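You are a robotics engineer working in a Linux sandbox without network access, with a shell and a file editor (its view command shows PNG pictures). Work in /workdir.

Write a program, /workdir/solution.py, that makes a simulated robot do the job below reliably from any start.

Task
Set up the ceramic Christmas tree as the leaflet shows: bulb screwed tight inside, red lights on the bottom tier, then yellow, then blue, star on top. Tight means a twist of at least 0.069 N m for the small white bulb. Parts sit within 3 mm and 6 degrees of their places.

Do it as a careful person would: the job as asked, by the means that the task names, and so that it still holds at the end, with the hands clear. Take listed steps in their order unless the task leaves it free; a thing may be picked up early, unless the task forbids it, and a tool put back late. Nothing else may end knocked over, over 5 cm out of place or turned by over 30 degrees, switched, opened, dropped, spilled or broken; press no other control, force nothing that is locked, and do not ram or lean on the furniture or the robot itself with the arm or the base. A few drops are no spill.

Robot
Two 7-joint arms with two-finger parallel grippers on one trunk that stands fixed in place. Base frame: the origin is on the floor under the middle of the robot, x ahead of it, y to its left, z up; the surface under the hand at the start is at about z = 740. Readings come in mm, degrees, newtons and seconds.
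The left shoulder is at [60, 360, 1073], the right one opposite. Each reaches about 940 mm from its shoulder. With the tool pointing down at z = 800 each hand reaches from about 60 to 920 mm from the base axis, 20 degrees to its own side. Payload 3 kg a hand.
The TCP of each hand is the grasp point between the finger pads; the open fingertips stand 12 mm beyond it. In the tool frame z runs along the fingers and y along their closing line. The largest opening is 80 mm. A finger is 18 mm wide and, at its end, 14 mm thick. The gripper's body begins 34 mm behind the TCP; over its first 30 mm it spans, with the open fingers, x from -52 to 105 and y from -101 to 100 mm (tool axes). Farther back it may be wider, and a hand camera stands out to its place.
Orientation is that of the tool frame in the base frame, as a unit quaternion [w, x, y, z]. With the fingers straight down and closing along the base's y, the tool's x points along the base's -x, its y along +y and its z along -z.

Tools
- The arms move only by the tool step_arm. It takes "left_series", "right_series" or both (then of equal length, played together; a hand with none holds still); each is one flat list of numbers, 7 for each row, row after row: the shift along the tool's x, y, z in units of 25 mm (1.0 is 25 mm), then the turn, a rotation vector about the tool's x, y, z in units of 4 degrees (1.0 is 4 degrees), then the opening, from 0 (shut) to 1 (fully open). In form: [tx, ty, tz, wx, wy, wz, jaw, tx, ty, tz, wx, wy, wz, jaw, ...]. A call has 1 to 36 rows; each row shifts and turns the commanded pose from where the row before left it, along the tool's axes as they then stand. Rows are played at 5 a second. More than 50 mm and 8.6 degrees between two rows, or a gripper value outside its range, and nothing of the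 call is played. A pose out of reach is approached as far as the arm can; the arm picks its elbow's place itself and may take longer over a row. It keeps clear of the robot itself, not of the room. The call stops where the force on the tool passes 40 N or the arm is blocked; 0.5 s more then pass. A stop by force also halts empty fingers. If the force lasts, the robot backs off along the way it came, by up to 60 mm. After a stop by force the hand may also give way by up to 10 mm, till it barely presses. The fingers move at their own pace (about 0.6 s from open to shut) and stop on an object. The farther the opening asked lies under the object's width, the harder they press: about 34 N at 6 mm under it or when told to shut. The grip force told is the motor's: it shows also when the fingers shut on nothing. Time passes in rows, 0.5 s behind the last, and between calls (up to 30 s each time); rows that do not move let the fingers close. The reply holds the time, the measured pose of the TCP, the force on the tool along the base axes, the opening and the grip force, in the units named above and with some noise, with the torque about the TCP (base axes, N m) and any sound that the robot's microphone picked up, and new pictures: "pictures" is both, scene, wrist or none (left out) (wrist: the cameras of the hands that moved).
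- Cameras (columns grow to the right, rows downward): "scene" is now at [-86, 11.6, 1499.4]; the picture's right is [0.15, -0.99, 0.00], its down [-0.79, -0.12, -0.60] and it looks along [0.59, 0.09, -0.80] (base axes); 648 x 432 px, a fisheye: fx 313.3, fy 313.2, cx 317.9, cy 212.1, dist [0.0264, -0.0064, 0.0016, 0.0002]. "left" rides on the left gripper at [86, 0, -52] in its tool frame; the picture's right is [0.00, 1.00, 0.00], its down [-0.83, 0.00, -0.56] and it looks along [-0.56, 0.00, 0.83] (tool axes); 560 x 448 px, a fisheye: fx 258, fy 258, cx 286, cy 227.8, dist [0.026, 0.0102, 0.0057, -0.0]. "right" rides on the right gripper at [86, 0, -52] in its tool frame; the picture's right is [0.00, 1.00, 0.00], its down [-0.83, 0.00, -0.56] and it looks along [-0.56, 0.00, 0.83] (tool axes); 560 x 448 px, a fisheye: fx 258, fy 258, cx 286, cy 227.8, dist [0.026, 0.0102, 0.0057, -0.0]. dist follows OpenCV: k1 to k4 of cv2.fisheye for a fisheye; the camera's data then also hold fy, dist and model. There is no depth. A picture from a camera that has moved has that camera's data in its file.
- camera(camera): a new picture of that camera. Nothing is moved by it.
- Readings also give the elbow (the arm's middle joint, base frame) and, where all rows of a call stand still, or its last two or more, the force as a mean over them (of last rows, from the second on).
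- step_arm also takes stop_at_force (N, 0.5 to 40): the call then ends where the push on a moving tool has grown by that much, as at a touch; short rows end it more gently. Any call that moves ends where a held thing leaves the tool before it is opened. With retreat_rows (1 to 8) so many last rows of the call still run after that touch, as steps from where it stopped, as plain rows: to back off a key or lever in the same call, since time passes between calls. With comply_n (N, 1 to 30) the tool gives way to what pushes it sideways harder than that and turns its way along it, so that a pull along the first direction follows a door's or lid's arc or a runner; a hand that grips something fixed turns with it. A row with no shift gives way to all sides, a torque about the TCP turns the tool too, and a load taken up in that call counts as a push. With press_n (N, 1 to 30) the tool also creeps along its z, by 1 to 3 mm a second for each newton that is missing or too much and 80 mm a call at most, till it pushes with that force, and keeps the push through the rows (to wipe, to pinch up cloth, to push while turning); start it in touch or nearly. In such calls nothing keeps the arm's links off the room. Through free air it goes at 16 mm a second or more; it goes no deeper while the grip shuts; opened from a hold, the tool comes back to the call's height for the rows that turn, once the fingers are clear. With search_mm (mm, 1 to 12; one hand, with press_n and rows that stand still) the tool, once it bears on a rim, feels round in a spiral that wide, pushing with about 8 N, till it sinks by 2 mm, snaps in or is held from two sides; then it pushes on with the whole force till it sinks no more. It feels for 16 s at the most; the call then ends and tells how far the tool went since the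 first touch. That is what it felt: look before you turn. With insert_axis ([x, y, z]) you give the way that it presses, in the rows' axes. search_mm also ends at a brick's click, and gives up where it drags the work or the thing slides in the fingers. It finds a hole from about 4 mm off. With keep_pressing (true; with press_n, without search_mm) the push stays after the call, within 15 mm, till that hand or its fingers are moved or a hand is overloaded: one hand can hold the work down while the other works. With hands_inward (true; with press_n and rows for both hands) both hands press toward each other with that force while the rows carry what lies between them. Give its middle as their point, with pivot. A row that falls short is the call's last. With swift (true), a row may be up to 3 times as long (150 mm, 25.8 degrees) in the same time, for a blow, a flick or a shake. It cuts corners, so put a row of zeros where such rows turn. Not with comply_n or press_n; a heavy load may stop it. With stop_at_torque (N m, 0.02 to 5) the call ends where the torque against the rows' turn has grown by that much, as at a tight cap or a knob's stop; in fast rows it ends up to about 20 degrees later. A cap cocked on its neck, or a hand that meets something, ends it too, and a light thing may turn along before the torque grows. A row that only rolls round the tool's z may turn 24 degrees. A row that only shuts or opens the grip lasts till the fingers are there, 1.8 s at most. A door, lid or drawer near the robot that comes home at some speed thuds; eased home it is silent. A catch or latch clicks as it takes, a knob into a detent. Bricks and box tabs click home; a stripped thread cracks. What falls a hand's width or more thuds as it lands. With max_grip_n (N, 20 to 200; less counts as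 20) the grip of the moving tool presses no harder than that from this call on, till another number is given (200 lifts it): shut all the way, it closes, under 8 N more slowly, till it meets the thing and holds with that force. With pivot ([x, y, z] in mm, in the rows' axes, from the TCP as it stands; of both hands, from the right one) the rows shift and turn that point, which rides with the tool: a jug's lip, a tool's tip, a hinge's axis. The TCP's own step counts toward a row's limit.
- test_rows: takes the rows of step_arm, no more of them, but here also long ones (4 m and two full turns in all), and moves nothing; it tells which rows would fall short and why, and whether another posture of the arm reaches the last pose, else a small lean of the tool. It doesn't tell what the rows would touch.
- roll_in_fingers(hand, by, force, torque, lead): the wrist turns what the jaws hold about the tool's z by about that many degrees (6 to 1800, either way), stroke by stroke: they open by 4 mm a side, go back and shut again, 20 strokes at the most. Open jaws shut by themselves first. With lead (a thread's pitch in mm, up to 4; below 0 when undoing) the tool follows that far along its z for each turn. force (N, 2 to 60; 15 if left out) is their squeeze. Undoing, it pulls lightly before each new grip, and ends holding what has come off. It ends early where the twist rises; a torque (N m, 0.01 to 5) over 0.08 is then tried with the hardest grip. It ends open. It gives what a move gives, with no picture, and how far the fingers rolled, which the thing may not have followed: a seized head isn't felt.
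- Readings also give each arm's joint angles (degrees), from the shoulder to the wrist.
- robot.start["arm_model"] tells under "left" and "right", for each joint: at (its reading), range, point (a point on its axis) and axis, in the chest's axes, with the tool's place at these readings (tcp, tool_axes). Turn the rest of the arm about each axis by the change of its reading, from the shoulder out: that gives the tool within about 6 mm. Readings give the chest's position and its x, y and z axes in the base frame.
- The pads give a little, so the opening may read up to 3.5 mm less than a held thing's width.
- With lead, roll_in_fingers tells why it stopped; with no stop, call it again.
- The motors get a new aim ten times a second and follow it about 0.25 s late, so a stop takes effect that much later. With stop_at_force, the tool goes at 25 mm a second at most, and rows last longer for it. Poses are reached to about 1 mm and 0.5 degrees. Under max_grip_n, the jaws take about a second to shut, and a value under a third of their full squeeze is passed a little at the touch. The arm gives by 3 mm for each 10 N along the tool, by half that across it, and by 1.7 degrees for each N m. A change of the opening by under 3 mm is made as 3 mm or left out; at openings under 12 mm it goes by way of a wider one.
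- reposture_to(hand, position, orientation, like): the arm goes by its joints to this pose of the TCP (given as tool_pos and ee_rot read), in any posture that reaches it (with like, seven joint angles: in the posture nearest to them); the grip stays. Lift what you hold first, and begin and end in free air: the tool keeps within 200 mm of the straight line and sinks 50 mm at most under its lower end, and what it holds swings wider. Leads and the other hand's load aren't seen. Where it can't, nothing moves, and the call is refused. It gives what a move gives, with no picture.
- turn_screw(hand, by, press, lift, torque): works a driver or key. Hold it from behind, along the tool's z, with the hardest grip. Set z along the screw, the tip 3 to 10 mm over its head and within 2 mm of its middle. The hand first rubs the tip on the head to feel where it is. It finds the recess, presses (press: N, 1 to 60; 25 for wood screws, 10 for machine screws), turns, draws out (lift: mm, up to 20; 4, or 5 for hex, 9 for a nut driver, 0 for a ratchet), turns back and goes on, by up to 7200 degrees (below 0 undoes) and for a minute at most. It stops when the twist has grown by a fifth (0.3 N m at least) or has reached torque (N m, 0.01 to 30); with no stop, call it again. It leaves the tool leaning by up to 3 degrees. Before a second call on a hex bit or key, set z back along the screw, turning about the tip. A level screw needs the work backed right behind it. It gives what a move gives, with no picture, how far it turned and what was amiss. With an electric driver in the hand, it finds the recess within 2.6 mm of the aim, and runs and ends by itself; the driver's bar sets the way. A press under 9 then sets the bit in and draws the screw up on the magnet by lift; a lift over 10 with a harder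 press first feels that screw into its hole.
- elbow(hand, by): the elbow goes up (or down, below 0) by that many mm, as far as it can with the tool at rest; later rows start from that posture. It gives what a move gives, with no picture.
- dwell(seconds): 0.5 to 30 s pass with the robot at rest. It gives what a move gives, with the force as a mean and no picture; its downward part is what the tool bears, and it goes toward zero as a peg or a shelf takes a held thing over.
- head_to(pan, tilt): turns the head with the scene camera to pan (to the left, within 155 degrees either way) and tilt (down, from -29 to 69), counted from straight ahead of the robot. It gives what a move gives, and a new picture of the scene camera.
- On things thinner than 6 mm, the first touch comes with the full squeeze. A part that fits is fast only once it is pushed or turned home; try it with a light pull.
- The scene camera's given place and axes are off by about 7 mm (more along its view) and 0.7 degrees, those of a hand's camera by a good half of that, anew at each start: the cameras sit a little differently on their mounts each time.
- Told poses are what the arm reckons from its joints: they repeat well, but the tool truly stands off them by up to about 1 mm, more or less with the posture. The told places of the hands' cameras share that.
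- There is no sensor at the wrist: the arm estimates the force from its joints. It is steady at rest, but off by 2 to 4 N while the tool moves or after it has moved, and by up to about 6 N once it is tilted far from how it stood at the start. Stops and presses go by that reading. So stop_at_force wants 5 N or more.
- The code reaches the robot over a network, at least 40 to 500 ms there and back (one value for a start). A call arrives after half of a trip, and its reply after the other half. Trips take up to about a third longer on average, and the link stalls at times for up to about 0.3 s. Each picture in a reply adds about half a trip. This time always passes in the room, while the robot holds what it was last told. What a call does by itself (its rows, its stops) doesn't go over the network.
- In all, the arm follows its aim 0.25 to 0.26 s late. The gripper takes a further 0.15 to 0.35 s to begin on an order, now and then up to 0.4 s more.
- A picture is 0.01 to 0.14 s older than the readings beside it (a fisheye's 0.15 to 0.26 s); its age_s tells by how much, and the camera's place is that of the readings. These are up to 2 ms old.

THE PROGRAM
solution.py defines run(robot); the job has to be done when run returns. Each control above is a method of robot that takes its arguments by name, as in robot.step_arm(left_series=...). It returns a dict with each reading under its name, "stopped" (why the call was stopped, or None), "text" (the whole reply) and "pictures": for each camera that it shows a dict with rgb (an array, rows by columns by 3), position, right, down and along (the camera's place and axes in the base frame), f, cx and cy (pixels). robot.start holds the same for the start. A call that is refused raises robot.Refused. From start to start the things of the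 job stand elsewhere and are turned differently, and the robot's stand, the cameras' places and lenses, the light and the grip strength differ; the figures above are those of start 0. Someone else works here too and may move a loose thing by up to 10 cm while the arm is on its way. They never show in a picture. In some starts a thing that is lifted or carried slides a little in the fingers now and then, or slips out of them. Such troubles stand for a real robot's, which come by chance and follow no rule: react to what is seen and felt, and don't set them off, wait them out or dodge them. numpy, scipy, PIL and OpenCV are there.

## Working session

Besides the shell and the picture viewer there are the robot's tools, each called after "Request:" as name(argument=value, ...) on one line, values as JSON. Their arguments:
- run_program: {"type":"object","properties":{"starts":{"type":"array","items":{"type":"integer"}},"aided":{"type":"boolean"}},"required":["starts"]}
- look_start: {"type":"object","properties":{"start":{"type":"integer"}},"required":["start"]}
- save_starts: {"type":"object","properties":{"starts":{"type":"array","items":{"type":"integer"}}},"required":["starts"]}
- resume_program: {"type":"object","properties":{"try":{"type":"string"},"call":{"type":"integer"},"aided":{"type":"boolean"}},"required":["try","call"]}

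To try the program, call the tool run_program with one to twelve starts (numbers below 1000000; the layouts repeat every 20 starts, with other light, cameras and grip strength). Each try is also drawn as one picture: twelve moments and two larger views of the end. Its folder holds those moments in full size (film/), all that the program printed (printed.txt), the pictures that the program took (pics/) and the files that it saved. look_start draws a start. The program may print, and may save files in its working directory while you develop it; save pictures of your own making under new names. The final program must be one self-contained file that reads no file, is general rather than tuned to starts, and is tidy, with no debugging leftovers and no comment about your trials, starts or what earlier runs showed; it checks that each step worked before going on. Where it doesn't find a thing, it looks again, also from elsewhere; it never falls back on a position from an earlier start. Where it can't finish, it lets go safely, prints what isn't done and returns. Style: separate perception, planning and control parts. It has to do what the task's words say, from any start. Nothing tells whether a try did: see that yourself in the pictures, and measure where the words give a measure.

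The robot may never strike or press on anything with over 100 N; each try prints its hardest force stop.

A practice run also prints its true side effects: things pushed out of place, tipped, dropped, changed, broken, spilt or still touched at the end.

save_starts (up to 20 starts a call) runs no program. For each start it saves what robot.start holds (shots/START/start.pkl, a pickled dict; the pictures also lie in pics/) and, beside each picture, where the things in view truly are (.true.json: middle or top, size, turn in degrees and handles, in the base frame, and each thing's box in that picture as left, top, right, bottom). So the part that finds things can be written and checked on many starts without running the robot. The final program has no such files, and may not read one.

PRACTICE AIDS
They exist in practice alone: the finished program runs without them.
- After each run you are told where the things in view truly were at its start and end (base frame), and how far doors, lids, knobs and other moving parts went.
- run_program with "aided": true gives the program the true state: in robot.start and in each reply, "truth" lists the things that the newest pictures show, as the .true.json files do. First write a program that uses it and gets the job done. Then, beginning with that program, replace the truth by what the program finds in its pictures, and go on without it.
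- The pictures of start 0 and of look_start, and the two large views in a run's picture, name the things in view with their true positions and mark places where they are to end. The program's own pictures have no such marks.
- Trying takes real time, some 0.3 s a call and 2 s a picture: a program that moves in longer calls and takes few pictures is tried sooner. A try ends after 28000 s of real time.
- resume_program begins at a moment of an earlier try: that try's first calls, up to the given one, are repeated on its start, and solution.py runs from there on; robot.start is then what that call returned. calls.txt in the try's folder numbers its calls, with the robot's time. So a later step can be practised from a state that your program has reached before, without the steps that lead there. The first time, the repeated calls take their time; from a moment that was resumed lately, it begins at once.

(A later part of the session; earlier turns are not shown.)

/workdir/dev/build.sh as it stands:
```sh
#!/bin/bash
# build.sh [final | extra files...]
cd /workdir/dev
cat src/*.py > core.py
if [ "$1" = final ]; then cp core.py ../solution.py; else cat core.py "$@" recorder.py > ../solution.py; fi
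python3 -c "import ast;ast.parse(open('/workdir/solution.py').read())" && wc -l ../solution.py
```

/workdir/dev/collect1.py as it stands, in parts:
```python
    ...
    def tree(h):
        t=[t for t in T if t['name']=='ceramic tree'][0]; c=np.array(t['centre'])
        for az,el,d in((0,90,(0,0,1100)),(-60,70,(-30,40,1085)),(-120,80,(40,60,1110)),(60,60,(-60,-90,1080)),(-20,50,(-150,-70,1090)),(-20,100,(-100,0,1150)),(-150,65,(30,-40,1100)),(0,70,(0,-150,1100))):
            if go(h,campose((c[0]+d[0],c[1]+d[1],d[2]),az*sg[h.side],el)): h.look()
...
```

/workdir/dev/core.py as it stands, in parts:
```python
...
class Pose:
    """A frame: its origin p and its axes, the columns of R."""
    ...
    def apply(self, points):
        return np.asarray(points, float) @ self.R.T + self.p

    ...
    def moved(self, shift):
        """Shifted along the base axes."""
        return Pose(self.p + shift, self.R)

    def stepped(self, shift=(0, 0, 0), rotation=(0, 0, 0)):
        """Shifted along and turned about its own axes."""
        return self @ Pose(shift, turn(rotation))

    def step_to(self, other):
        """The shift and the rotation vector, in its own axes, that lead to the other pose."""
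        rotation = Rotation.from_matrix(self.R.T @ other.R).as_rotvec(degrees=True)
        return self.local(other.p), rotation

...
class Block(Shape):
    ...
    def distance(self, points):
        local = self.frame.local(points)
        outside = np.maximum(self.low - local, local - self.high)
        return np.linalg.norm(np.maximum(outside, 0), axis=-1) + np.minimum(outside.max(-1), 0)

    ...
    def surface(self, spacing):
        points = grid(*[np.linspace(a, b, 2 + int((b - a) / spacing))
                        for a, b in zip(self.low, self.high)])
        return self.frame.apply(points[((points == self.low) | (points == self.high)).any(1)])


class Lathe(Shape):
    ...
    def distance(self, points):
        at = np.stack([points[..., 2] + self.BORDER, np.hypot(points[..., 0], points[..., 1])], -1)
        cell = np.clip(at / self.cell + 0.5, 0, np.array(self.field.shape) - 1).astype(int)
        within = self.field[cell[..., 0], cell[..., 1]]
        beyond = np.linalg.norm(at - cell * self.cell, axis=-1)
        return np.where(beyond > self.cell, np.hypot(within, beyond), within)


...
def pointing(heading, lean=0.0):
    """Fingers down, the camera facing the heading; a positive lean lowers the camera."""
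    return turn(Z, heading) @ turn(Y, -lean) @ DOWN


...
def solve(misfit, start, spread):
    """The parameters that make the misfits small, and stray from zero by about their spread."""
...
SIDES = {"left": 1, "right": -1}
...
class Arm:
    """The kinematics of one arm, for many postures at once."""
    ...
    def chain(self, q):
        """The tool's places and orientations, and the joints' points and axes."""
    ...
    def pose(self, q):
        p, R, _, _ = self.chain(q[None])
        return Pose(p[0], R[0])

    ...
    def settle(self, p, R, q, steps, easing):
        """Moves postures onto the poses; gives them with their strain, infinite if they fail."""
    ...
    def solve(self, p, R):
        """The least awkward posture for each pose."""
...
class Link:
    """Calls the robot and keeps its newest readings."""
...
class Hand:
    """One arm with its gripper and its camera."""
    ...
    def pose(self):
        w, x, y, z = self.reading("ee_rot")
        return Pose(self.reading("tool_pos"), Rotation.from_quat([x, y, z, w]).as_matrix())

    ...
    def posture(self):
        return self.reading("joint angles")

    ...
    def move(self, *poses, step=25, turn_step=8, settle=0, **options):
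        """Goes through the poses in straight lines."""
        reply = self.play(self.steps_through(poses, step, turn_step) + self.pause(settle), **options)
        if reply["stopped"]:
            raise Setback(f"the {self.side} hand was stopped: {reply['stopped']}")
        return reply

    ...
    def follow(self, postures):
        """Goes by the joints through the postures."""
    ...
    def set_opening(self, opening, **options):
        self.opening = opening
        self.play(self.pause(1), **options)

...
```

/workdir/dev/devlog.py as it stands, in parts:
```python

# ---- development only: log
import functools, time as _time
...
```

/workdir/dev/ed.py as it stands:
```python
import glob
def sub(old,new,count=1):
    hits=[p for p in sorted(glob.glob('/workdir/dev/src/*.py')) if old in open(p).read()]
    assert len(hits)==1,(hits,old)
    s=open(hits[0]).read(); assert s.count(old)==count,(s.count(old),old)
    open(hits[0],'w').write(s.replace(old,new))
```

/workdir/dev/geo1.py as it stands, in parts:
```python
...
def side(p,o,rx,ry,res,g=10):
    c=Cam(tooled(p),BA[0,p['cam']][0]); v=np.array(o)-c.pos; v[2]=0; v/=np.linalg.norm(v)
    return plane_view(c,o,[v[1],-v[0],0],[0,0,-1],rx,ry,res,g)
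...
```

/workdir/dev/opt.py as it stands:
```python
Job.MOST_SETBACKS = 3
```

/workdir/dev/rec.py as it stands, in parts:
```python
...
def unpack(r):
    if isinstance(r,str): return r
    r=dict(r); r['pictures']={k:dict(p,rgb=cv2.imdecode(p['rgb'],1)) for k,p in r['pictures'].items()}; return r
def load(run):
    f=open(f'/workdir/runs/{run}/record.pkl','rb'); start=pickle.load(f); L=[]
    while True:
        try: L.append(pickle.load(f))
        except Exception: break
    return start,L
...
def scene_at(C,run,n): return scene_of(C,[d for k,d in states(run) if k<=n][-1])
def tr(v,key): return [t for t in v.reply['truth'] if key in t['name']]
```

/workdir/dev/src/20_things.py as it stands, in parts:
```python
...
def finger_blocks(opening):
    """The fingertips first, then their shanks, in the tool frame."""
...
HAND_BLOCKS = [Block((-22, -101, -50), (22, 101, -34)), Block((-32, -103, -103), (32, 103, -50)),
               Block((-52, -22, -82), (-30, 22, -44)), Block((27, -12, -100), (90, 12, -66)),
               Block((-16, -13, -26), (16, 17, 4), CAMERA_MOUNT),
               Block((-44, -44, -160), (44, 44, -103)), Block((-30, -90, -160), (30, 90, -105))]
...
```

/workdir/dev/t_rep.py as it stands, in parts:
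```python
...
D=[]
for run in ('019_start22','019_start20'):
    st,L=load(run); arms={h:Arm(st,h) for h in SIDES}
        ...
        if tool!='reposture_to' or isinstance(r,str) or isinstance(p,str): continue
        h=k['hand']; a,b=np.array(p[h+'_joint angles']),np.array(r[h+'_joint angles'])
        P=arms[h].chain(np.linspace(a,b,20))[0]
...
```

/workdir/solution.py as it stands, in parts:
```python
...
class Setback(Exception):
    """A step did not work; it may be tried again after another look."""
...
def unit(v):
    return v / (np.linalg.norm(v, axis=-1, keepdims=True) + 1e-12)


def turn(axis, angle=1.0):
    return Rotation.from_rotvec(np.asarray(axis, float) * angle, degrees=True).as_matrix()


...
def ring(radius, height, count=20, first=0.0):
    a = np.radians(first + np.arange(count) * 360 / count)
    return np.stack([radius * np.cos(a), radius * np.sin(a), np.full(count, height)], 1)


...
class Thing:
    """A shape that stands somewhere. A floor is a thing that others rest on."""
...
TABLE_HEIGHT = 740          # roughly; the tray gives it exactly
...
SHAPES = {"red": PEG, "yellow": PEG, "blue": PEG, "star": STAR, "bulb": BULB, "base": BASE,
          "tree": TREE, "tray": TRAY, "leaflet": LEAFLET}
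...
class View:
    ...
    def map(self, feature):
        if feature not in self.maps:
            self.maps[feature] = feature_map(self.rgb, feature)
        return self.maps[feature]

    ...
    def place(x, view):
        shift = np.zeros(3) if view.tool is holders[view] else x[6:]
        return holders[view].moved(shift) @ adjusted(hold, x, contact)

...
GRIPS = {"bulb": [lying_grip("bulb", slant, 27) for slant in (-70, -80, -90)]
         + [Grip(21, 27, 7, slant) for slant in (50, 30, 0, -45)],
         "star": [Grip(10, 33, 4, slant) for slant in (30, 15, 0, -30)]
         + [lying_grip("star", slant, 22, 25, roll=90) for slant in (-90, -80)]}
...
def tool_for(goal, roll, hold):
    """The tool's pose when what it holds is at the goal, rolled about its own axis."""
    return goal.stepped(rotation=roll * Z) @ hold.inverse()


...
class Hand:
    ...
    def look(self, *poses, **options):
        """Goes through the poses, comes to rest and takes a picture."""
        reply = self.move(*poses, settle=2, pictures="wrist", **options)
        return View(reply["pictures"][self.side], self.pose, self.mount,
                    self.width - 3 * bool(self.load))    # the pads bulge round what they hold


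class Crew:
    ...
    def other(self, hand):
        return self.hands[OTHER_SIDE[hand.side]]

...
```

View /workdir/runs/020_start22/film.png

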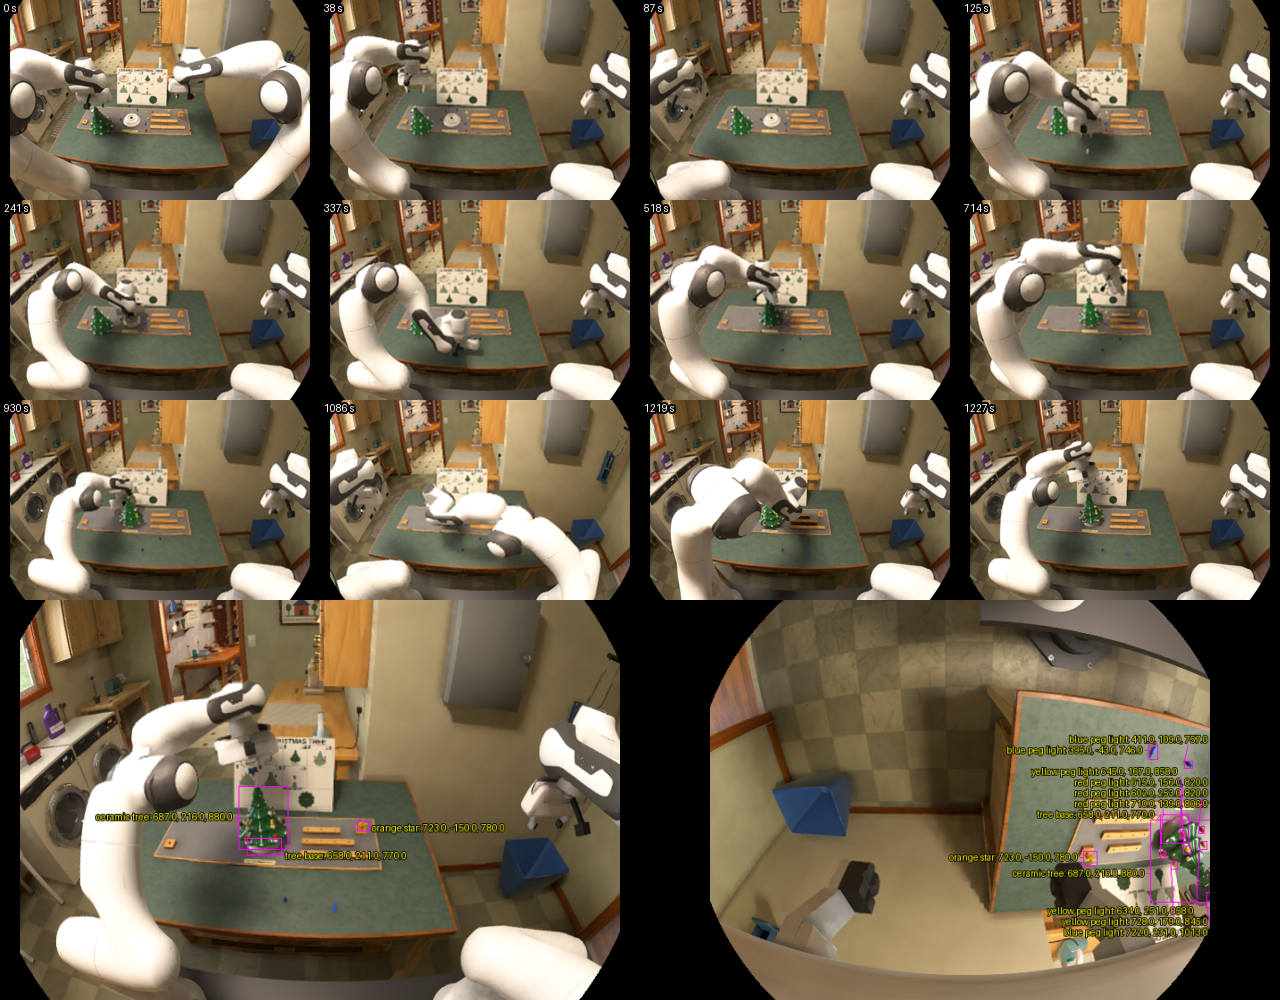

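```bash
cd /workdir/dev; cat > exp1.py <<'EOF'

import pickle
def run(robot):
    f=open('/workdir/runs/019_start22/record.pkl','rb'); st=pickle.load(f); L=[pickle.load(f) for _ in range(656)]
    def show(tag,c):
        r=robot.camera(camera=c); print(tag,r.get('time'),[(t['centre'],t['tilt']) for t in r['truth'] if 'ceramic' in t['name']])
    r=robot.reposture_to(**L[652][1]); print(r['time'],r['left_tool_pos'],r['left_contact_force'], r.get('heard'))
    show(1,'left'); show(2,'scene'); r=robot.dwell(seconds=1); print(r['left_contact_force']); show(3,'left'); show(4,'right')
EOF
cat core.py exp1.py > ../solution.py
```

```text
(no output)
```

Request:
resume_program(try="019_start22", call=651, aided=true)

```text
start 22: the program ran to its end; ended at 1225 s after 6 calls; force stops 0; side effects: xt blue0 is still touched; picture: runs/022_start22/film.png
truly, at the start (base frame, mm): tree base middle [659.0, 211.0, 770.0], turned -91.0 degrees; ceramic tree middle [596.0, 430.0, 842.0], turned 71.0 degrees; red peg light middle [659.0, 294.0, 766.0], turned 169.0 degrees; red peg light middle [741.0, 65.0, 766.0], turned -88.0 degrees; red peg light middle [562.0, 98.0, 766.0], turned -178.0 degrees; red peg light middle [796.0, -181.0, 755.0], turned -90.0 degrees; red peg light middle [567.0, -202.0, 766.0], turned 177.0 degrees; yellow peg light middle [739.0, 107.0, 766.0], turned -48.0 degrees; yellow peg light middle [744.0, 274.0, 766.0], turned -57.0 degrees; yellow peg light middle [671.0, 92.0, 766.0], turned -67.0 degrees; yellow peg light middle [759.0, -61.0, 766.0], turned -60.0 degrees; blue peg light middle [622.0, 107.0, 766.0], turned -102.0 degrees; blue peg light middle [817.0, 260.0, 757.0], turned 67.0 degrees; blue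 peg light middle [765.0, 185.0, 766.0], turned 126.0 degrees; orange star middle [723.0, -150.0, 780.0], turned -91.0 degrees; small white bulb middle [742.0, 559.0, 759.0], turned 45.0 degrees
truly, at the end (base frame, mm): tree base middle [658.0, 211.0, 770.0], turned -92.0 degrees; ceramic tree middle [705.0, 211.0, 881.0], turned 98.0 degrees; red peg light middle [694.0, 293.0, 810.0], turned -21.0 degrees; red peg light middle [716.0, 137.0, 801.0], turned -139.0 degrees; red peg light middle [611.0, 249.0, 837.0], turned 143.0 degrees; red peg light middle [625.0, 153.0, 832.0], turned 66.0 degrees; yellow peg light middle [649.0, 246.0, 869.0], turned -155.0 degrees; yellow peg light middle [740.0, 175.0, 837.0], turned -121.0 degrees; yellow peg light middle [661.0, 163.0, 864.0], turned -86.0 degrees; blue peg light middle [689.0, 151.0, 924.0], turned 178.0 degrees; blue peg light middle [411.0, 109.0, 757.0], turned 35.0 degrees; blue peg light middle [395.0, -43.0, 746.0], turned -99.0 degrees; orange star middle [723.0, -150.0, 780.0], turned -91.0 degrees; grey felt board middle [679.0, 211.0, 752.0], turned -91.0 degrees; christmas tree leaflet middle [951.0, 163.0, 873.0], turned -92.0 degrees
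1221.9 [692.4, 145.3, 933.0] [-0.2, 1.1, 1.0] None
1 None [([705.0, 211.0, 881.0], 19)]
2 None [([705.0, 211.0, 881.0], 19)]
[-0.2, 1.0, 0.9]
3 None [([705.0, 211.0, 881.0], 19)]
4 None [([705.0, 211.0, 881.0], 19)]
```

```bash
cd /workdir/runs/022_start22/pics; ls; python3 -c "
import cv2,glob,numpy as np
f=sorted(glob.glob('*.png'));I=[cv2.imread(x) for x in f]
s=cv2.resize(I[1][100:250,200:390],(567,448),interpolation=cv2.INTER_CUBIC)
cv2.imwrite('/workdir/dev/a.png',np.hstack([I[0][::-1,::-1],s,I[2][::-1,::-1]]))"
```

```text
709_left.json
709_left.png
710_scene.json
710_scene.png
712_left.json
712_left.png
713_right.json
713_right.png
```

View /workdir/dev/a.png

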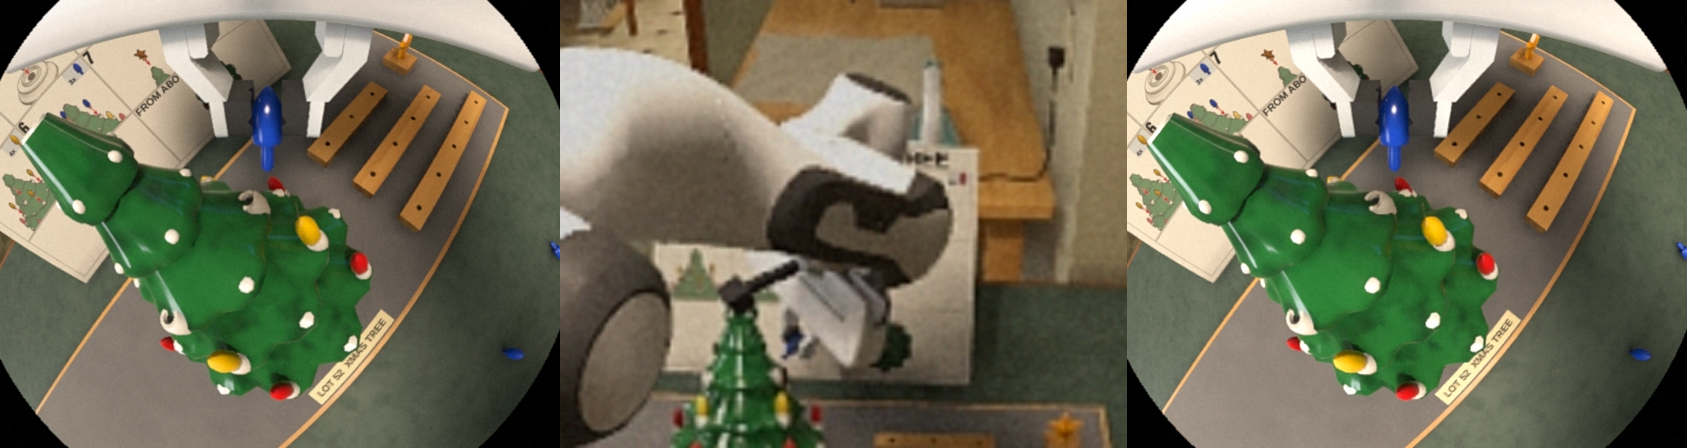

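```bash
cd /workdir/dev; cat > exp1.py <<'EOF'

import pickle
def run(robot):
    f=open('/workdir/runs/019_start22/record.pkl','rb'); st=pickle.load(f); L=[pickle.load(f) for _ in range(656)]
    robot.start.setdefault('arm_model',st['arm_model'])
    hand=Hand(Link(robot),'left'); hand.opening=0
    A=hand.posture; B=np.array(L[652][1]['like'])
    def up(q,h):
        P=hand.arm.pose(q); return hand.arm.settle((P.p+h*Z)[None],P.R[None],q[None],12,0.0)[0][0]
    for h in (70,45,30,20,12,6,0):
        a,b=up(A,h),up(B,h)
        hand.follow([a]); q=hand.posture
        for tag,g in (('to',b),('fro',a)):
            hand.follow([g]); r=robot.camera(camera='scene'); T=[(t['centre'],t['tilt']) for t in r['truth'] if 'ceramic' in t['name']]
            print(h,tag,hand.posture.round(),T)
            if T and T[0][1]>1: return
EOF
cat core.py exp1.py > ../solution.py
```

```text
(no output)
```

Request:
resume_program(try="019_start22", call=651, aided=true)

```text
start 22: the program ran to its end; ended at 1275 s after 33 calls; force stops 0; side effects: xt blue0 is still touched; picture: runs/023_start22/film.png
truly, at the start (base frame, mm): tree base middle [659.0, 211.0, 770.0], turned -91.0 degrees; ceramic tree middle [596.0, 430.0, 842.0], turned 71.0 degrees; red peg light middle [659.0, 294.0, 766.0], turned 169.0 degrees; red peg light middle [741.0, 65.0, 766.0], turned -88.0 degrees; red peg light middle [562.0, 98.0, 766.0], turned -178.0 degrees; red peg light middle [796.0, -181.0, 755.0], turned -90.0 degrees; red peg light middle [567.0, -202.0, 766.0], turned 177.0 degrees; yellow peg light middle [739.0, 107.0, 766.0], turned -48.0 degrees; yellow peg light middle [744.0, 274.0, 766.0], turned -57.0 degrees; yellow peg light middle [671.0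, 92.0, 766.0], turned -67.0 degrees; yellow peg light middle [759.0, -61.0, 766.0], turned -60.0 degrees; blue peg light middle [622.0, 107.0, 766.0], turned -102.0 degrees; blue peg light middle [817.0, 260.0, 757.0], turned 67.0 degrees; blue peg light middle [765.0, 185.0, 766.0], turned 126.0 degrees; orange star middle [723.0, -150.0, 780.0], turned -91.0 degrees; small white bulb middle [742.0, 559.0, 759.0], turned 45.0 degrees
truly, at the end (base frame, mm): tree base middle [658.0, 211.0, 770.0], turned -92.0 degrees; ceramic tree middle [687.0, 213.0, 880.0], turned 94.0 degrees; red peg light middle [706.0, 135.0, 806.0], turned -144.0 degrees; red peg light middle [604.0, 255.0, 820.0], turned 140.0 degrees; red peg light middle [612.0, 158.0, 820.0], turned 62.0 degrees; yellow peg light middle [636.0, 251.0, 858.0], turned -161.0 degrees; yellow peg light middle [726.0, 174.0, 844.0], turned -125.0 degrees; yellow peg light middle [643.0, 167.0, 858.0], turned -90.0 degrees; blue peg light middle [689.0, 151.0, 924.0], turned 179.0 degrees; blue peg light middle [411.0, 109.0, 757.0], turned 35.0 degrees; blue peg light middle [395.0, -43.0, 746.0], turned -99.0 degrees; orange star middle [723.0, -150.0, 780.0], turned -91.0 degrees; grey felt board middle [679.0, 211.0, 752.0], turned -91.0 degrees; christmas tree leaflet middle [951.0, 163.0, 873.0], turned -92.0 degrees
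70 to [ 36.  33. -17.  82.  -6.  78. -27.] [([659.0, 211.0, 876.0], 0)]
70 fro [ 71.  18. -43. 117. -25.  45.  92.] [([659.0, 211.0, 876.0], 0)]
45 to [ 34.  34. -15.  83.  -7.  76. -26.] [([659.0, 211.0, 876.0], 0)]
45 fro [ 71.  21. -43. 118. -23.  41.  92.] [([659.0, 211.0, 876.0], 0)]
30 to [ 33.  35. -14.  84.  -7.  74. -25.] [([659.0, 211.0, 876.0], 0)]
30 fro [ 71.  22. -43. 118. -22.  40.  92.] [([659.0, 211.0, 876.0], 0)]
20 to [ 34.  36. -14.  85.  -7.  72. -25.] [([659.0, 211.0, 876.0], 0)]
20 fro [ 71.  24. -43. 118. -22.  38.  94.] [([659.0, 211.0, 876.0], 0)]
12 to [ 33.  36. -13.  85.  -8.  72. -25.] [([659.0, 211.0, 876.0], 0)]
12 fro [ 71.  25. -44. 119. -21.  37.  93.] [([659.0, 211.0, 876.0], 0)]
6 to [ 33.  36. -13.  86.  -8.  71. -25.] [([659.0, 211.0, 876.0], 0)]
6 fro [ 70.  25. -43. 119. -21.  36.  93.] [([659.0, 211.0, 876.0], 0)]
0 to [ 33.  37. -14.  86.  -7.  70. -24.] [([687.0, 213.0, 880.0], 9)]
```

```bash
cd /workdir/dev; cat > exp1.py <<'EOF'

import pickle
def run(robot):
    f=open('/workdir/runs/019_start22/record.pkl','rb'); st=pickle.load(f); L=[pickle.load(f) for _ in range(656)]
    robot.start.setdefault('arm_model',st['arm_model'])
    hand=Hand(Link(robot),'left'); hand.opening=0
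    A=hand.posture; B=np.array(L[652][1]['like'])
    P=[hand.arm.pose(A+(B-A)*t) for t in np.linspace(0,1,16)]
    for h in (0,-5,-10,-15,-20,-25,-30):
        hand.move(*[p.moved(h*Z) for p in P],turn_step=8.5); P=P[::-1]
        r=robot.camera(camera='scene'); T=[(t['centre'],t['tilt']) for t in r['truth'] if 'ceramic' in t['name']]
        print(h,hand.posture.round(),T)
        if T and (T[0][1]>1 or T[0][0][0]!=659): return
EOF
cat core.py exp1.py > ../solution.py
```

```text
(no output)
```

Request:
resume_program(try="019_start22", call=651, aided=true)

```text
start 22: the program ran to its end; ended at 1247 s after 14 calls; force stops 0; side effects: xt blue0 is still touched; picture: runs/024_start22/film.png
truly, at the start (base frame, mm): tree base middle [659.0, 211.0, 770.0], turned -91.0 degrees; ceramic tree middle [596.0, 430.0, 842.0], turned 71.0 degrees; red peg light middle [659.0, 294.0, 766.0], turned 169.0 degrees; red peg light middle [741.0, 65.0, 766.0], turned -88.0 degrees; red peg light middle [562.0, 98.0, 766.0], turned -178.0 degrees; red peg light middle [796.0, -181.0, 755.0], turned -90.0 degrees; red peg light middle [567.0, -202.0, 766.0], turned 177.0 degrees; yellow peg light middle [739.0, 107.0, 766.0], turned -48.0 degrees; yellow peg light middle [744.0, 274.0, 766.0], turned -57.0 degrees; yellow peg light middle [671.0, 92.0, 766.0], turned -67.0 degrees; yellow peg light middle [759.0, -61.0, 766.0], turned -60.0 degrees; blue peg light middle [622.0, 107.0, 766.0], turned -102.0 degrees; blue peg light middle [817.0, 260.0, 757.0], turned 67.0 degrees; blue peg light middle [765.0, 185.0, 766.0], turned 126.0 degrees; orange star middle [723.0, -150.0, 780.0], turned -91.0 degrees; small white bulb middle [742.0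, 559.0, 759.0], turned 45.0 degrees
truly, at the end (base frame, mm): tree base middle [658.0, 211.0, 770.0], turned -92.0 degrees; ceramic tree middle [659.0, 211.0, 876.0], turned 102.0 degrees; red peg light middle [699.0, 138.0, 805.0], turned -137.0 degrees; red peg light middle [582.0, 244.0, 805.0], turned 148.0 degrees; red peg light middle [601.0, 149.0, 805.0], turned 69.0 degrees; yellow peg light middle [607.0, 243.0, 847.0], turned -154.0 degrees; yellow peg light middle [708.0, 178.0, 847.0], turned -119.0 degrees; yellow peg light middle [624.0, 160.0, 847.0], turned -83.0 degrees; blue peg light middle [689.0, 152.0, 894.0], turned -141.0 degrees; blue peg light middle [411.0, 109.0, 757.0], turned 35.0 degrees; blue peg light middle [395.0, -43.0, 746.0], turned -99.0 degrees; orange star middle [723.0, -150.0, 780.0], turned -91.0 degrees; grey felt board middle [679.0, 211.0, 752.0], turned -91.0 degrees; christmas tree leaflet middle [951.0, 163.0, 873.0], turned -92.0 degrees
0 [ 33.  37. -13.  86.  -7.  70. -24.] [([659.0, 211.0, 876.0], 0)]
-5 [ 70.  27. -42. 119. -21.  36.  93.] [([659.0, 211.0, 876.0], 0)]
-10 [ 32.  37. -12.  86.  -8.  69. -24.] [([659.0, 211.0, 876.0], 0)]
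-15 [ 69.  28. -42. 119. -20.  34.  93.] [([659.0, 211.0, 876.0], 0)]
-20 [ 31.  38. -11.  87.  -8.  68. -24.] [([659.0, 211.0, 876.0], 0)]
-25 [ 69.  29. -41. 119. -20.  33.  94.] [([659.0, 211.0, 876.0], 0)]
-30 [ 31.  39. -10.  86.  -9.  68. -23.] [([659.0, 211.0, 876.0], 0)]
```

```bash
tail -34 /workdir/runs/023_start22/calls.txt | awk 'NR>1{printf "%s:%.1f ", substr($4,1,3), $2-p} {p=$2}'; echo
```

```text
rep:1.1 rep:3.6 cam:0.2 rep:3.7 cam:0.1 rep:1.0 rep:3.6 cam:0.2 rep:3.7 cam:0.1 rep:1.0 rep:3.6 cam:0.1 rep:3.7 cam:0.2 rep:0.9 rep:3.6 cam:0.1 rep:3.7 cam:0.2 rep:1.0 rep:3.6 cam:0.1 rep:3.7 cam:0.1 rep:1.0 rep:3.6 cam:0.2 rep:3.7 cam:0.1 rep:1.0 rep:3.6 cam:0.1 
```

```bash
cd /workdir/dev; cat > t_a.py <<'EOF'
from shp0 import *
run='019_start22'; st,L=load(run); S=scene_at(C,run,650); arm=Arm(st,'left')
A,B=[np.array(L[c-1][2]['left_joint angles']) for c in (652,653)]
fb=finger_blocks(11)+HAND_BLOCKS; pts=[bl.surface(4) for bl in fb]
def gap(Ps,h=0):
    G=np.array([[S.tree.distance(P.moved(h*Z).apply(p)).min() for p in pts] for P in Ps]); i,j=np.unravel_index(G.argmin(),G.shape); return '%.0f(t%d b%d)'%(G.min(),i,j)
T=np.linspace(0,1,25); d=B-A
print('linear',[gap([arm.pose(A+d*t) for t in T],h) for h in (0,-10,-20,-30)])
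print('equal speed',[gap([arm.pose(A+np.sign(d)*np.minimum(abs(d),t*118)) for t in T],h) for h in (0,6,12)])
print('equal speed back',[gap([arm.pose(B-np.sign(d)*np.minimum(abs(d),t*118)) for t in T],h) for h in (0,6,12)])
sh,ro=arm.pose(A).step_to(arm.pose(B))
print('cart',[gap([arm.pose(A).stepped(sh*t,ro*t) for t in T],h) for h in (0,6,-10)])
for lag in (-.3,-.2,-.1,.1,.2,.3):
    print('q7 lag',lag,gap([arm.pose(A+d*np.r_[[np.clip(t,0,1)]*6,np.clip(t-lag,0,1)]) for t in np.linspace(-.3,1.3,40)]))
D=[]
for run in ('019_start22','019_start20'):
    st,L=load(run); arms={h:Arm(st,h) for h in SIDES}
    for c in range(2,len(L)+1):
        tool,k,r,stack=L[c-1]; p=L[c-2][2]
        if tool!='reposture_to' or isinstance(r,str) or isinstance(p,str) or L[c-2][0]!=tool: continue
        h=k['hand']; a,b=np.array(p[h+'_joint angles']),np.array(r[h+'_joint angles'])
        P,R=arms[h].chain(np.linspace(a,b,20))[:2]
        rot=np.degrees(Rotation.from_matrix(R[1:]@R[:-1].swapaxes(1,2)).magnitude()).sum()
        D.append((r['time']-p['time'],abs(b-a).max(),abs(b-a)[:6].max(),np.linalg.norm(np.diff(P,axis=0),axis=1).sum(),rot,np.linalg.norm(P[-1]-P[0]),np.degrees(Rotation.from_matrix(R[-1]@R[0].T).magnitude())))
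D=np.array(D); best=[]
for vq in (40,50,60,80,1e9):
  for v in (200,250,300,400,1e9):
    for w in (30,35,43,50,60,1e9):
      for cart in (0,1):
        m=np.max([D[:,1]/vq,D[:,3+2*cart]/v,D[:,4+2*cart]/w],0); r=D[:,0]-m; best.append((np.median(abs(r-np.median(r))),np.percentile(abs(r-np.median(r)),90),vq,v,w,cart,np.median(r)))
print(np.round(sorted(best,key=lambda b:b[1])[:6],2))
EOF
python3 t_a.py
```

```text
linear ['23(t14 b6)', '14(t14 b6)', '5(t14 b6)', '-4(t14 b6)']
equal speed ['19(t9 b6)', '24(t9 b6)', '30(t9 b6)']
equal speed back ['-4(t6 b1)', '-2(t6 b1)', '1(t6 b1)']
cart ['12(t15 b6)', '18(t15 b6)', '2(t15 b6)']
q7 lag -0.3 30(t32 b10)
q7 lag -0.2 28(t18 b6)
q7 lag -0.1 25(t20 b6)
q7 lag 0.1 21(t24 b6)
q7 lag 0.2 20(t26 b6)
q7 lag 0.3 18(t28 b6)
[[1.2e-01 6.0e-01 4.0e+01 4.0e+02 1.0e+09 0.0e+00 9.4e-01]
 [1.2e-01 6.1e-01 4.0e+01 4.0e+02 6.0e+01 0.0e+00 9.2e-01]
 [1.2e-01 6.1e-01 4.0e+01 4.0e+02 1.0e+09 1.0e+00 9.4e-01]
 [1.2e-01 6.1e-01 4.0e+01 3.0e+02 1.0e+09 0.0e+00 8.9e-01]
 [1.2e-01 6.1e-01 4.0e+01 4.0e+02 6.0e+01 1.0e+00 9.3e-01]
 [1.2e-01 6.1e-01 4.0e+01 3.0e+02 1.0e+09 1.0e+00 8.9e-01]]
```

```bash
cd /workdir/dev; cat > exp1.py <<'EOF'

import pickle
def run(robot):
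    f=open('/workdir/runs/019_start22/record.pkl','rb'); st=pickle.load(f)
    robot.start.setdefault('arm_model',st['arm_model'])
    link=Link(robot); left=Hand(link,'left'); left.opening=0
    left.move(left.pose.moved((-60,0,150))); left.follow([left.arm.rest])
    hand=Hand(link,'right'); hand.set_opening(0); arm=hand.arm
    def peg():
        r=robot.camera(camera='right'); return [(t['centre'],t['tilt'],t['yaw']) for t in r['truth'] if 'blue' in t['name'] and abs(t['centre'][1]-109)<50]
    def ik(P,q): return arm.settle(P.p[None],P.R[None],q[None],14,0.0)[0][0]
    top=np.array([411,109,774+12.])
    q=arm.solve((top+150*Z)[None],pointing(0)[None])[0][0]; hand.follow([q]); p0=peg(); print(p0)
    d=np.array([-36,11,27,-33,14,34,-118.])
    for name,delta in (('q7',d*(0,0,0,0,0,0,1)),('all',d)):
      for h in (30,22,15,9,4):
        mid=ik(Pose(top+h*Z,pointing(0)),q); a,b=mid-delta/2,mid+delta/2
        hand.follow([ik(arm.pose(a).moved(80*Z),a)]); hand.move(arm.pose(a)); a=hand.posture
        hand.follow([b]); zs=arm.chain(np.linspace(a,hand.posture,7))[0]-top
        hand.move(hand.pose.moved(80*Z)); p=peg()
        print(name,h,zs.round().astype(int).tolist() if name=='all' else '',p)
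        if p and p!=p0: return
EOF
cat core.py exp1.py > ../solution.py
```

```text
(no output)
```

Request:
resume_program(try="019_start22", call=651, aided=true)

```text
start 22: the program ran to its end; ended at 1334 s after 57 calls; force stops 0; side effects: xt blue0 is still touched; picture: runs/025_start22/film.png
truly, at the start (base frame, mm): tree base middle [659.0, 211.0, 770.0], turned -91.0 degrees; ceramic tree middle [596.0, 430.0, 842.0], turned 71.0 degrees; red peg light middle [659.0, 294.0, 766.0], turned 169.0 degrees; red peg light middle [741.0, 65.0, 766.0], turned -88.0 degrees; red peg light middle [562.0, 98.0, 766.0], turned -178.0 degrees; red peg light middle [796.0, -181.0, 755.0], turned -90.0 degrees; red peg light middle [567.0, -202.0, 766.0], turned 177.0 degrees; yellow peg light middle [739.0, 107.0, 766.0], turned -48.0 degrees; yellow peg light middle [744.0, 274.0, 766.0], turned -57.0 degrees; yellow peg light middle [671.0, 92.0, 766.0], turned -67.0 degrees; yellow peg light middle [759.0, -61.0, 766.0], turned -60.0 degrees; blue peg light middle [622.0, 107.0, 766.0], turned -102.0 degrees; blue peg light middle [817.0, 260.0, 757.0], turned 67.0 degrees; blue peg light middle [765.0, 185.0, 766.0], turned 126.0 degrees; orange star middle [723.0, -150.0, 780.0], turned -91.0 degrees; small white bulb middle [742.0, 559.0, 759.0], turned 45.0 degrees
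truly, at the end (base frame, mm): tree base middle [658.0, 211.0, 770.0], turned -92.0 degrees; ceramic tree middle [659.0, 211.0, 876.0], turned 102.0 degrees; red peg light middle [699.0, 138.0, 805.0], turned -137.0 degrees; red peg light middle [582.0, 244.0, 805.0], turned 148.0 degrees; red peg light middle [601.0, 149.0, 805.0], turned 69.0 degrees; yellow peg light middle [607.0, 243.0, 847.0], turned -154.0 degrees; yellow peg light middle [708.0, 178.0, 847.0], turned -119.0 degrees; yellow peg light middle [624.0, 160.0, 847.0], turned -83.0 degrees; blue peg light middle [327.0, 520.0, 1139.0], turned -141.0 degrees; blue peg light middle [479.0, 133.0, 746.0], turned 112.0 degrees; blue peg light middle [395.0, -43.0, 746.0], turned -99.0 degrees; orange star middle [723.0, -150.0, 780.0], turned -91.0 degrees; grey felt board middle [679.0, 211.0, 752.0], turned -91.0 degrees
[([411.0, 109.0, 757.0], 0, 35.0)]
q7 30  [([411.0, 109.0, 757.0], 0, 35.0)]
q7 22  [([411.0, 109.0, 757.0], 0, 35.0)]
q7 15  [([411.0, 109.0, 757.0], 0, 35.0)]
q7 9  [([411.0, 109.0, 757.0], 0, 35.0)]
q7 4  [([411.0, 109.0, 757.0], 0, 35.0)]
all 30 [[-79, -27, 6], [-56, -16, 9], [-32, -6, 15], [-7, 2, 25], [20, 8, 40], [50, 10, 61], [82, 7, 86]] [([411.0, 109.0, 757.0], 0, 35.0)]
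all 22 [[-80, -27, -1], [-57, -16, 1], [-34, -5, 6], [-9, 3, 16], [19, 9, 31], [49, 11, 52], [83, 8, 78]] [([411.0, 109.0, 757.0], 0, 35.0)]
all 15 [[-81, -27, -6], [-59, -16, -5], [-35, -5, 1], [-10, 4, 10], [18, 10, 24], [49, 12, 44], [83, 9, 69]] [([411.0, 109.0, 757.0], 0, 35.0)]
all 9 [[-80, -29, -12], [-59, -17, -12], [-37, -6, -7], [-11, 3, 2], [17, 10, 17], [49, 12, 37], [84, 8, 63]] [([411.0, 109.0, 757.0], 0, 35.0)]
all 4 [[-80, -29, -15], [-59, -17, -15], [-36, -6, -11], [-11, 4, -2], [18, 10, 12], [50, 12, 32], [86, 9, 57]] [([479.0, 133.0, 746.0], 90, 112.0)]
```

```bash
cd /workdir/dev; cat > e4.py <<'EOF'
from ed import sub
sub('''    def follow(self, postures):
        """Goes by the joints through the postures."""
        for goal in postures:
            start = self.posture
            count = 1 + int(np.abs(goal - start)[:6].max() / self.LONGEST_SWING)
            for q in np.linspace(start, goal, count + 1)[1:]:
                pose = self.arm.pose(q)
                x, y, z, w = Rotation.from_matrix(pose.R).as_quat().tolist()
                reply = self.call("reposture_to", hand=self.side, position=pose.p.tolist(),
                                  orientation=[w, x, y, z], like=q.tolist())
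                if reply["stopped"] or np.linalg.norm(self.pose.p - pose.p) > 10:
                    raise Setback(f"the {self.side} arm didn't arrive: {reply['stopped']}")
''','''    def reposture(self, q):
        """Lets the arm find its own way to the posture; tells whether it found one."""
        pose = self.arm.pose(q)
        x, y, z, w = Rotation.from_matrix(pose.R).as_quat().tolist()
        try:
            reply = self.call("reposture_to", hand=self.side, position=pose.p.tolist(),
                              orientation=[w, x, y, z], like=q.tolist())
        except Refusal:
            return False
        if reply["stopped"]:
            raise Setback(f"the {self.side} arm was stopped: {reply['stopped']}")
        return True

    def swing(self, first, last):
        """Goes from one posture to the other. Low down, the tool is led along the planned path."""
        p, R, _, _ = self.arm.chain(np.linspace(first, last, 11))
        if p[:, 2].min() < self.FREE_AIR or not self.reposture(last):
            turns = np.degrees(Rotation.from_matrix(R[1:] @ R[:-1].swapaxes(1, 2)).magnitude())
            rows = 10 * max(np.linalg.norm(np.diff(p, axis=0), axis=1).max() / 45, turns.max() / 8)
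            self.move(*map(self.arm.pose, np.linspace(first, last, 2 + int(rows))[1:]),
                      step=49, turn_step=8.5)
            if np.abs(self.posture - last).max() > 12:
                self.reposture(last)
        if np.linalg.norm(self.pose.p - p[-1]) > 10:
            raise Setback(f"the {self.side} arm didn't arrive")

    def follow(self, postures):
        """Goes through the postures by straight moves of the joints."""
        for goal in postures:
            count = 1 + int(np.abs(goal - self.posture)[:6].max() / self.LONGEST_SWING)
            for first, last in itertools.pairwise(np.linspace(self.posture, goal, count + 1)):
                self.swing(first, last)
''')
sub('''    LONGEST_SWING = 50      # of any joint but the last, in one change of posture
''','''    LONGEST_SWING = 50      # of any joint but the last, in one change of posture
    FREE_AIR = TABLE_HEIGHT + 295
''')
sub('''            raise Setback(f"{tool} was refused: {refusal}") from None''','''            raise Refusal(f"{tool} was refused: {refusal}") from None''')
sub('''    """A step did not work; it may be tried again after another look."""

''','''    """A step did not work; it may be tried again after another look."""


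class Refusal(Setback):
    """The robot would not do a call, and nothing has moved."""

''')
EOF
python3 e4.py; ./build.sh devlog.py opt.py
cat > replay.py <<'EOF'
"""Replays a recorded run through its own program and pickles perception calls."""
import sys,types,pickle,numpy as np,functools
from rec import load,unpack
def replay(run,hook):
    src=open(f'/workdir/runs/{run}/solution.py').read().split('# ---- development only')[0]
    M=types.ModuleType('old'); sys.modules['old']=M; exec(src,M.__dict__)
    st,L=load(run)
    class Done(BaseException): pass
    class R:
        class Refused(Exception): pass
        start=unpack(st); n=0; last=None
        def __getattr__(s,tool):
            def call(**k):
                if s.n>=len(L): raise Done
                t,kk,r,_=L[s.n]; s.n+=1
                if t!=tool: print('diverged',s.n,t,tool); raise Done
                if isinstance(r,str): raise s.Refused(r)
                r=unpack(r)
                if r['pictures']: s.last=r
                return r
            return call
    robot=R(); hook(M,robot)
    try: M.run(robot)
    except Done: pass
def wrap(owner,name,before=None,after=None):
    f=getattr(owner,name)
    @functools.wraps(f)
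    def g(*a,**k):
        m=before(*a,**k) if before else None
        r=f(*a,**k)
        if after: after(r,m,*a,**k)
        return r
    setattr(owner,name,g)
EOF
cat > t_ins.py <<'EOF'
from replay import *
import rec
np.set_printoptions(suppress=True,linewidth=200,precision=1)
for run in sys.argv[1:]:
  out=[]
  def hook(M,robot):
    TH=np.vstack([M.ring(83,16,5,-90),M.ring(60.1,58,4,45),M.ring(39.7,98,3,-90),[(0,0,187)]])
    def before(s,hand,place,roll):
        T=robot.last.get('truth',[]); name=hand.load.name
        if name=='bulb': return None
        est=hand.pose@hand.hold; mid=M.Thing(name,M.SHAPES[name],est).middle
        c=[t for t in T if name in t['name'] and np.linalg.norm(mid-t['centre'])<15]; tr=[t for t in T if 'ceramic' in t['name']]
        if not c or not tr: return None
        tp=M.Pose(np.array(tr[0]['centre'])-93*M.Z,M.turn(M.Z,tr[0]['yaw'])).stepped((0,1.9,0)); H=tp.apply(TH); k=np.linalg.norm(H-place.p,axis=1).argmin()
        tool=M.tool_for(place,roll,hand.hold); y=tool.R[:,1]; x=np.cross(y,M.Z); x*=np.sign(x@tool.R[:,0] if abs(x@tool.R[:,0])>.3 else -x@tool.R[:,2]); B=np.array([x,y,M.Z])
        gi=(M.GRIPS[name]).index(hand.grip)
        return '%d %-6s %s g%d k%d'%(robot.n,name,hand.side[0],gi,k),B@(np.array(c[0]['centre'])-mid),c[0]['tilt'],B@(place.p+8*M.Z-H[k]),(M.unit(H[k]-tp.p)*(1,1,0))@B.T
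    def after(r,m,*a):
        if m: print(m[0],'hold',m[1],'t',m[2],'hole',m[3],'sum',(m[1]+m[3])[:2],'' if r else 'MISS',flush=True)
    wrap(M.Crew,'push_in',before,after)
  replay(run,hook)
EOF
(python3 t_ins.py 019_start22 > o1.txt 2>&1 &) ; python3 t_ins.py 019_start20 > o2.txt 2>&1; cat o1.txt o2.txt
```

```text
2192 ../solution.py
188 red    l g0 k1 hold [ 1.3  0.8 -0.1] t 0 hole [ 0.6 -1.2 -0.5] sum [ 2.  -0.3] 
211 red    r g0 k4 hold [ 1.8 -0.3 -0.6] t 1 hole [-0.2  0.3 -0.5] sum [ 1.5 -0. ] 
232 red    r g0 k3 hold [ 1.4  0.6 -0. ] t 1 hole [ 0.4  0.2 -0.7] sum [1.7 0.8] 
277 red    r g5 k2 hold [ 0.1  0.4 -0.9] t 2 hole [ 0.5 -0.1 -0.9] sum [0.6 0.2] 
321 red    l g1 k0 hold [ 0.2  0.6 -0.3] t 0 hole [ 0.9 -1.  -0.4] sum [ 1.1 -0.4] MISS
363 red    l g1 k0 hold [ 0.7  0.3 -0.7] t 0 hole [ 0.2 -1.  -0.8] sum [ 0.8 -0.7] MISS
386 red    l g1 k0 hold [0.3 0.4 0.2] t 1 hole [ 0.4 -1.4 -0.7] sum [ 0.6 -1. ] 
409 yellow l g1 k8 hold [2.4 0.3 0.5] t 1 hole [ 0.5 -1.1 -0.2] sum [ 3.  -0.9] MISS
453 yellow l g0 k8 hold [-0.2  0.4 -0.2] t 0 hole [ 0.4 -1.  -0.1] sum [ 0.2 -0.6] 
476 yellow l g1 k6 hold [ 2.1 -0.7  0.1] t 0 hole [ 0.7 -0.1 -0. ] sum [ 2.9 -0.8] 
498 yellow l g1 k7 hold [ 0.4 -0.  -0.5] t 1 hole [ 0.9 -0.8  0.2] sum [ 1.3 -0.8] 
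Looking again: reposture_to was refused: it found no way there; nothing moved.
551 yellow r g1 k5 hold [ 2.2 -0.1  0.5] t 0 hole [-0.1 -0.2 -0.4] sum [ 2.1 -0.3] MISS
574 yellow r g1 k5 hold [ 0.5  0.4 -0.3] t 0 hole [-0.3 -0.3 -0.3] sum [0.2 0.1] 
601 blue   l g0 k10 hold [-0.3 -0.2 -0.8] t 1 hole [3.  0.  1.3] sum [ 2.7 -0.2] MISS
Looking again: the blue part slipped out of the fingers.
Looking again: the tree is not where it was.
Looking again: the tree's holes are not to be seen.
Looking again: the left arm didn't arrive: None.
Looking again: the left arm didn't arrive: None.
Looking again: the left arm didn't arrive: None.
diverged 719 step_arm reposture_to
134 red    r g1 k1 hold [ 0.8 -0.8  1. ] t 0 hole [ 0.6  0.8 -1.4] sum [1.4 0.1] 
156 red    r g0 k0 hold [0.  0.3 0.4] t 0 hole [ 1.3 -0.7 -1.7] sum [ 1.3 -0.4] 
179 red    r g7 k3 hold [-0.3 -0.2 -0.7] t 0 hole [ 0.7  0.4 -1.9] sum [0.4 0.2] 
206 red    l g0 k2 hold [-1.5 -0.3 -0.6] t 0 hole [ 0.7 -0.8 -0.5] sum [-0.8 -1.2] 
229 red    l g7 k4 hold [ 1.   0.2 -1.8] t 0 hole [-0.1  0.1 -1. ] sum [0.8 0.4] 
251 yellow l g7 k5 hold [ 0.4  0.2 -1.8] t 1 hole [-0.5  0.7 -0.7] sum [-0.1  0.9] 
274 yellow r g1 k8 hold [ 0.9 -0.7  1.5] t 1 hole [ 1.4 -0.3 -0.5] sum [ 2.3 -0.9] MISS
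297 yellow r g1 k8 hold [-0.5 -0.5  0.9] t 1 hole [ 1.9 -0.1 -0.3] sum [ 1.4 -0.6] 
453 yellow l g0 k7 hold [ 0.7 -0.  -0.2] t 1 hole [ 0.5 -0.3 -0.1] sum [ 1.3 -0.3] 
482 yellow r g0 k6 hold [1.5 0.1 0.2] t 0 hole [ 1.1 -0.2  0.3] sum [ 2.6 -0.1] 
512 blue   l g0 k10 hold [ 1.7  0.4 -0.4] t 0 hole [ 3.8 -0.6  1.8] sum [ 5.5 -0.2] MISS
535 blue   l g0 k10 hold [ 0.2  0.1 -0.4] t 1 hole [ 3.2 -0.6  1.2] sum [ 3.4 -0.6] MISS
558 blue   l g0 k10 hold [ 0.8  0.6 -0.3] t 1 hole [ 3.2 -0.6  1.1] sum [ 4. -0.] MISS
582 blue   l g0 k10 hold [ 0.8  0.3 -0.5] t 1 hole [ 2.8 -0.4  1. ] sum [ 3.6 -0.1] MISS
Looking again: the blue part doesn't go in.
630 blue   l g0 k10 hold [-0.2 -0.  -0.2] t 1 hole [ 1.8 -0.3 -0.2] sum [ 1.6 -0.3] 
653 blue   l g0 k9 hold [ 1.   0.1 -0.3] t 1 hole [1.4 0.2 0.3] sum [2.4 0.3] 
696 blue   r g0 k11 hold [1.6 0.4 0.5] t 0 hole [2.1 0.  2.1] sum [3.8 0.4] MISS
719 blue   r g0 k11 hold [0.9 0.5 0.4] t 2 hole [1.9 0.2 1.2] sum [2.8 0.7] MISS
742 blue   r g0 k11 hold [ 0.8  0.  -0.3] t 2 hole [ 3.  -0.   2.1] sum [ 3.8 -0. ] MISS
765 blue   r g0 k11 hold [ 1.3  0.5 -0.2] t 1 hole [ 3.5 -0.1  2.6] sum [4.8 0.4] MISS
Looking again: the blue part doesn't go in.
814 blue   r g0 k11 hold [1.4 0.3 0.2] t 2 hole [ 0.9 -0.3  0.6] sum [2.4 0. ] 
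838 star   r g2 k12 hold [-0.1 -0.3  0.8] t 0 hole [1.4 0.5 0.1] sum [1.2 0.2] 
```

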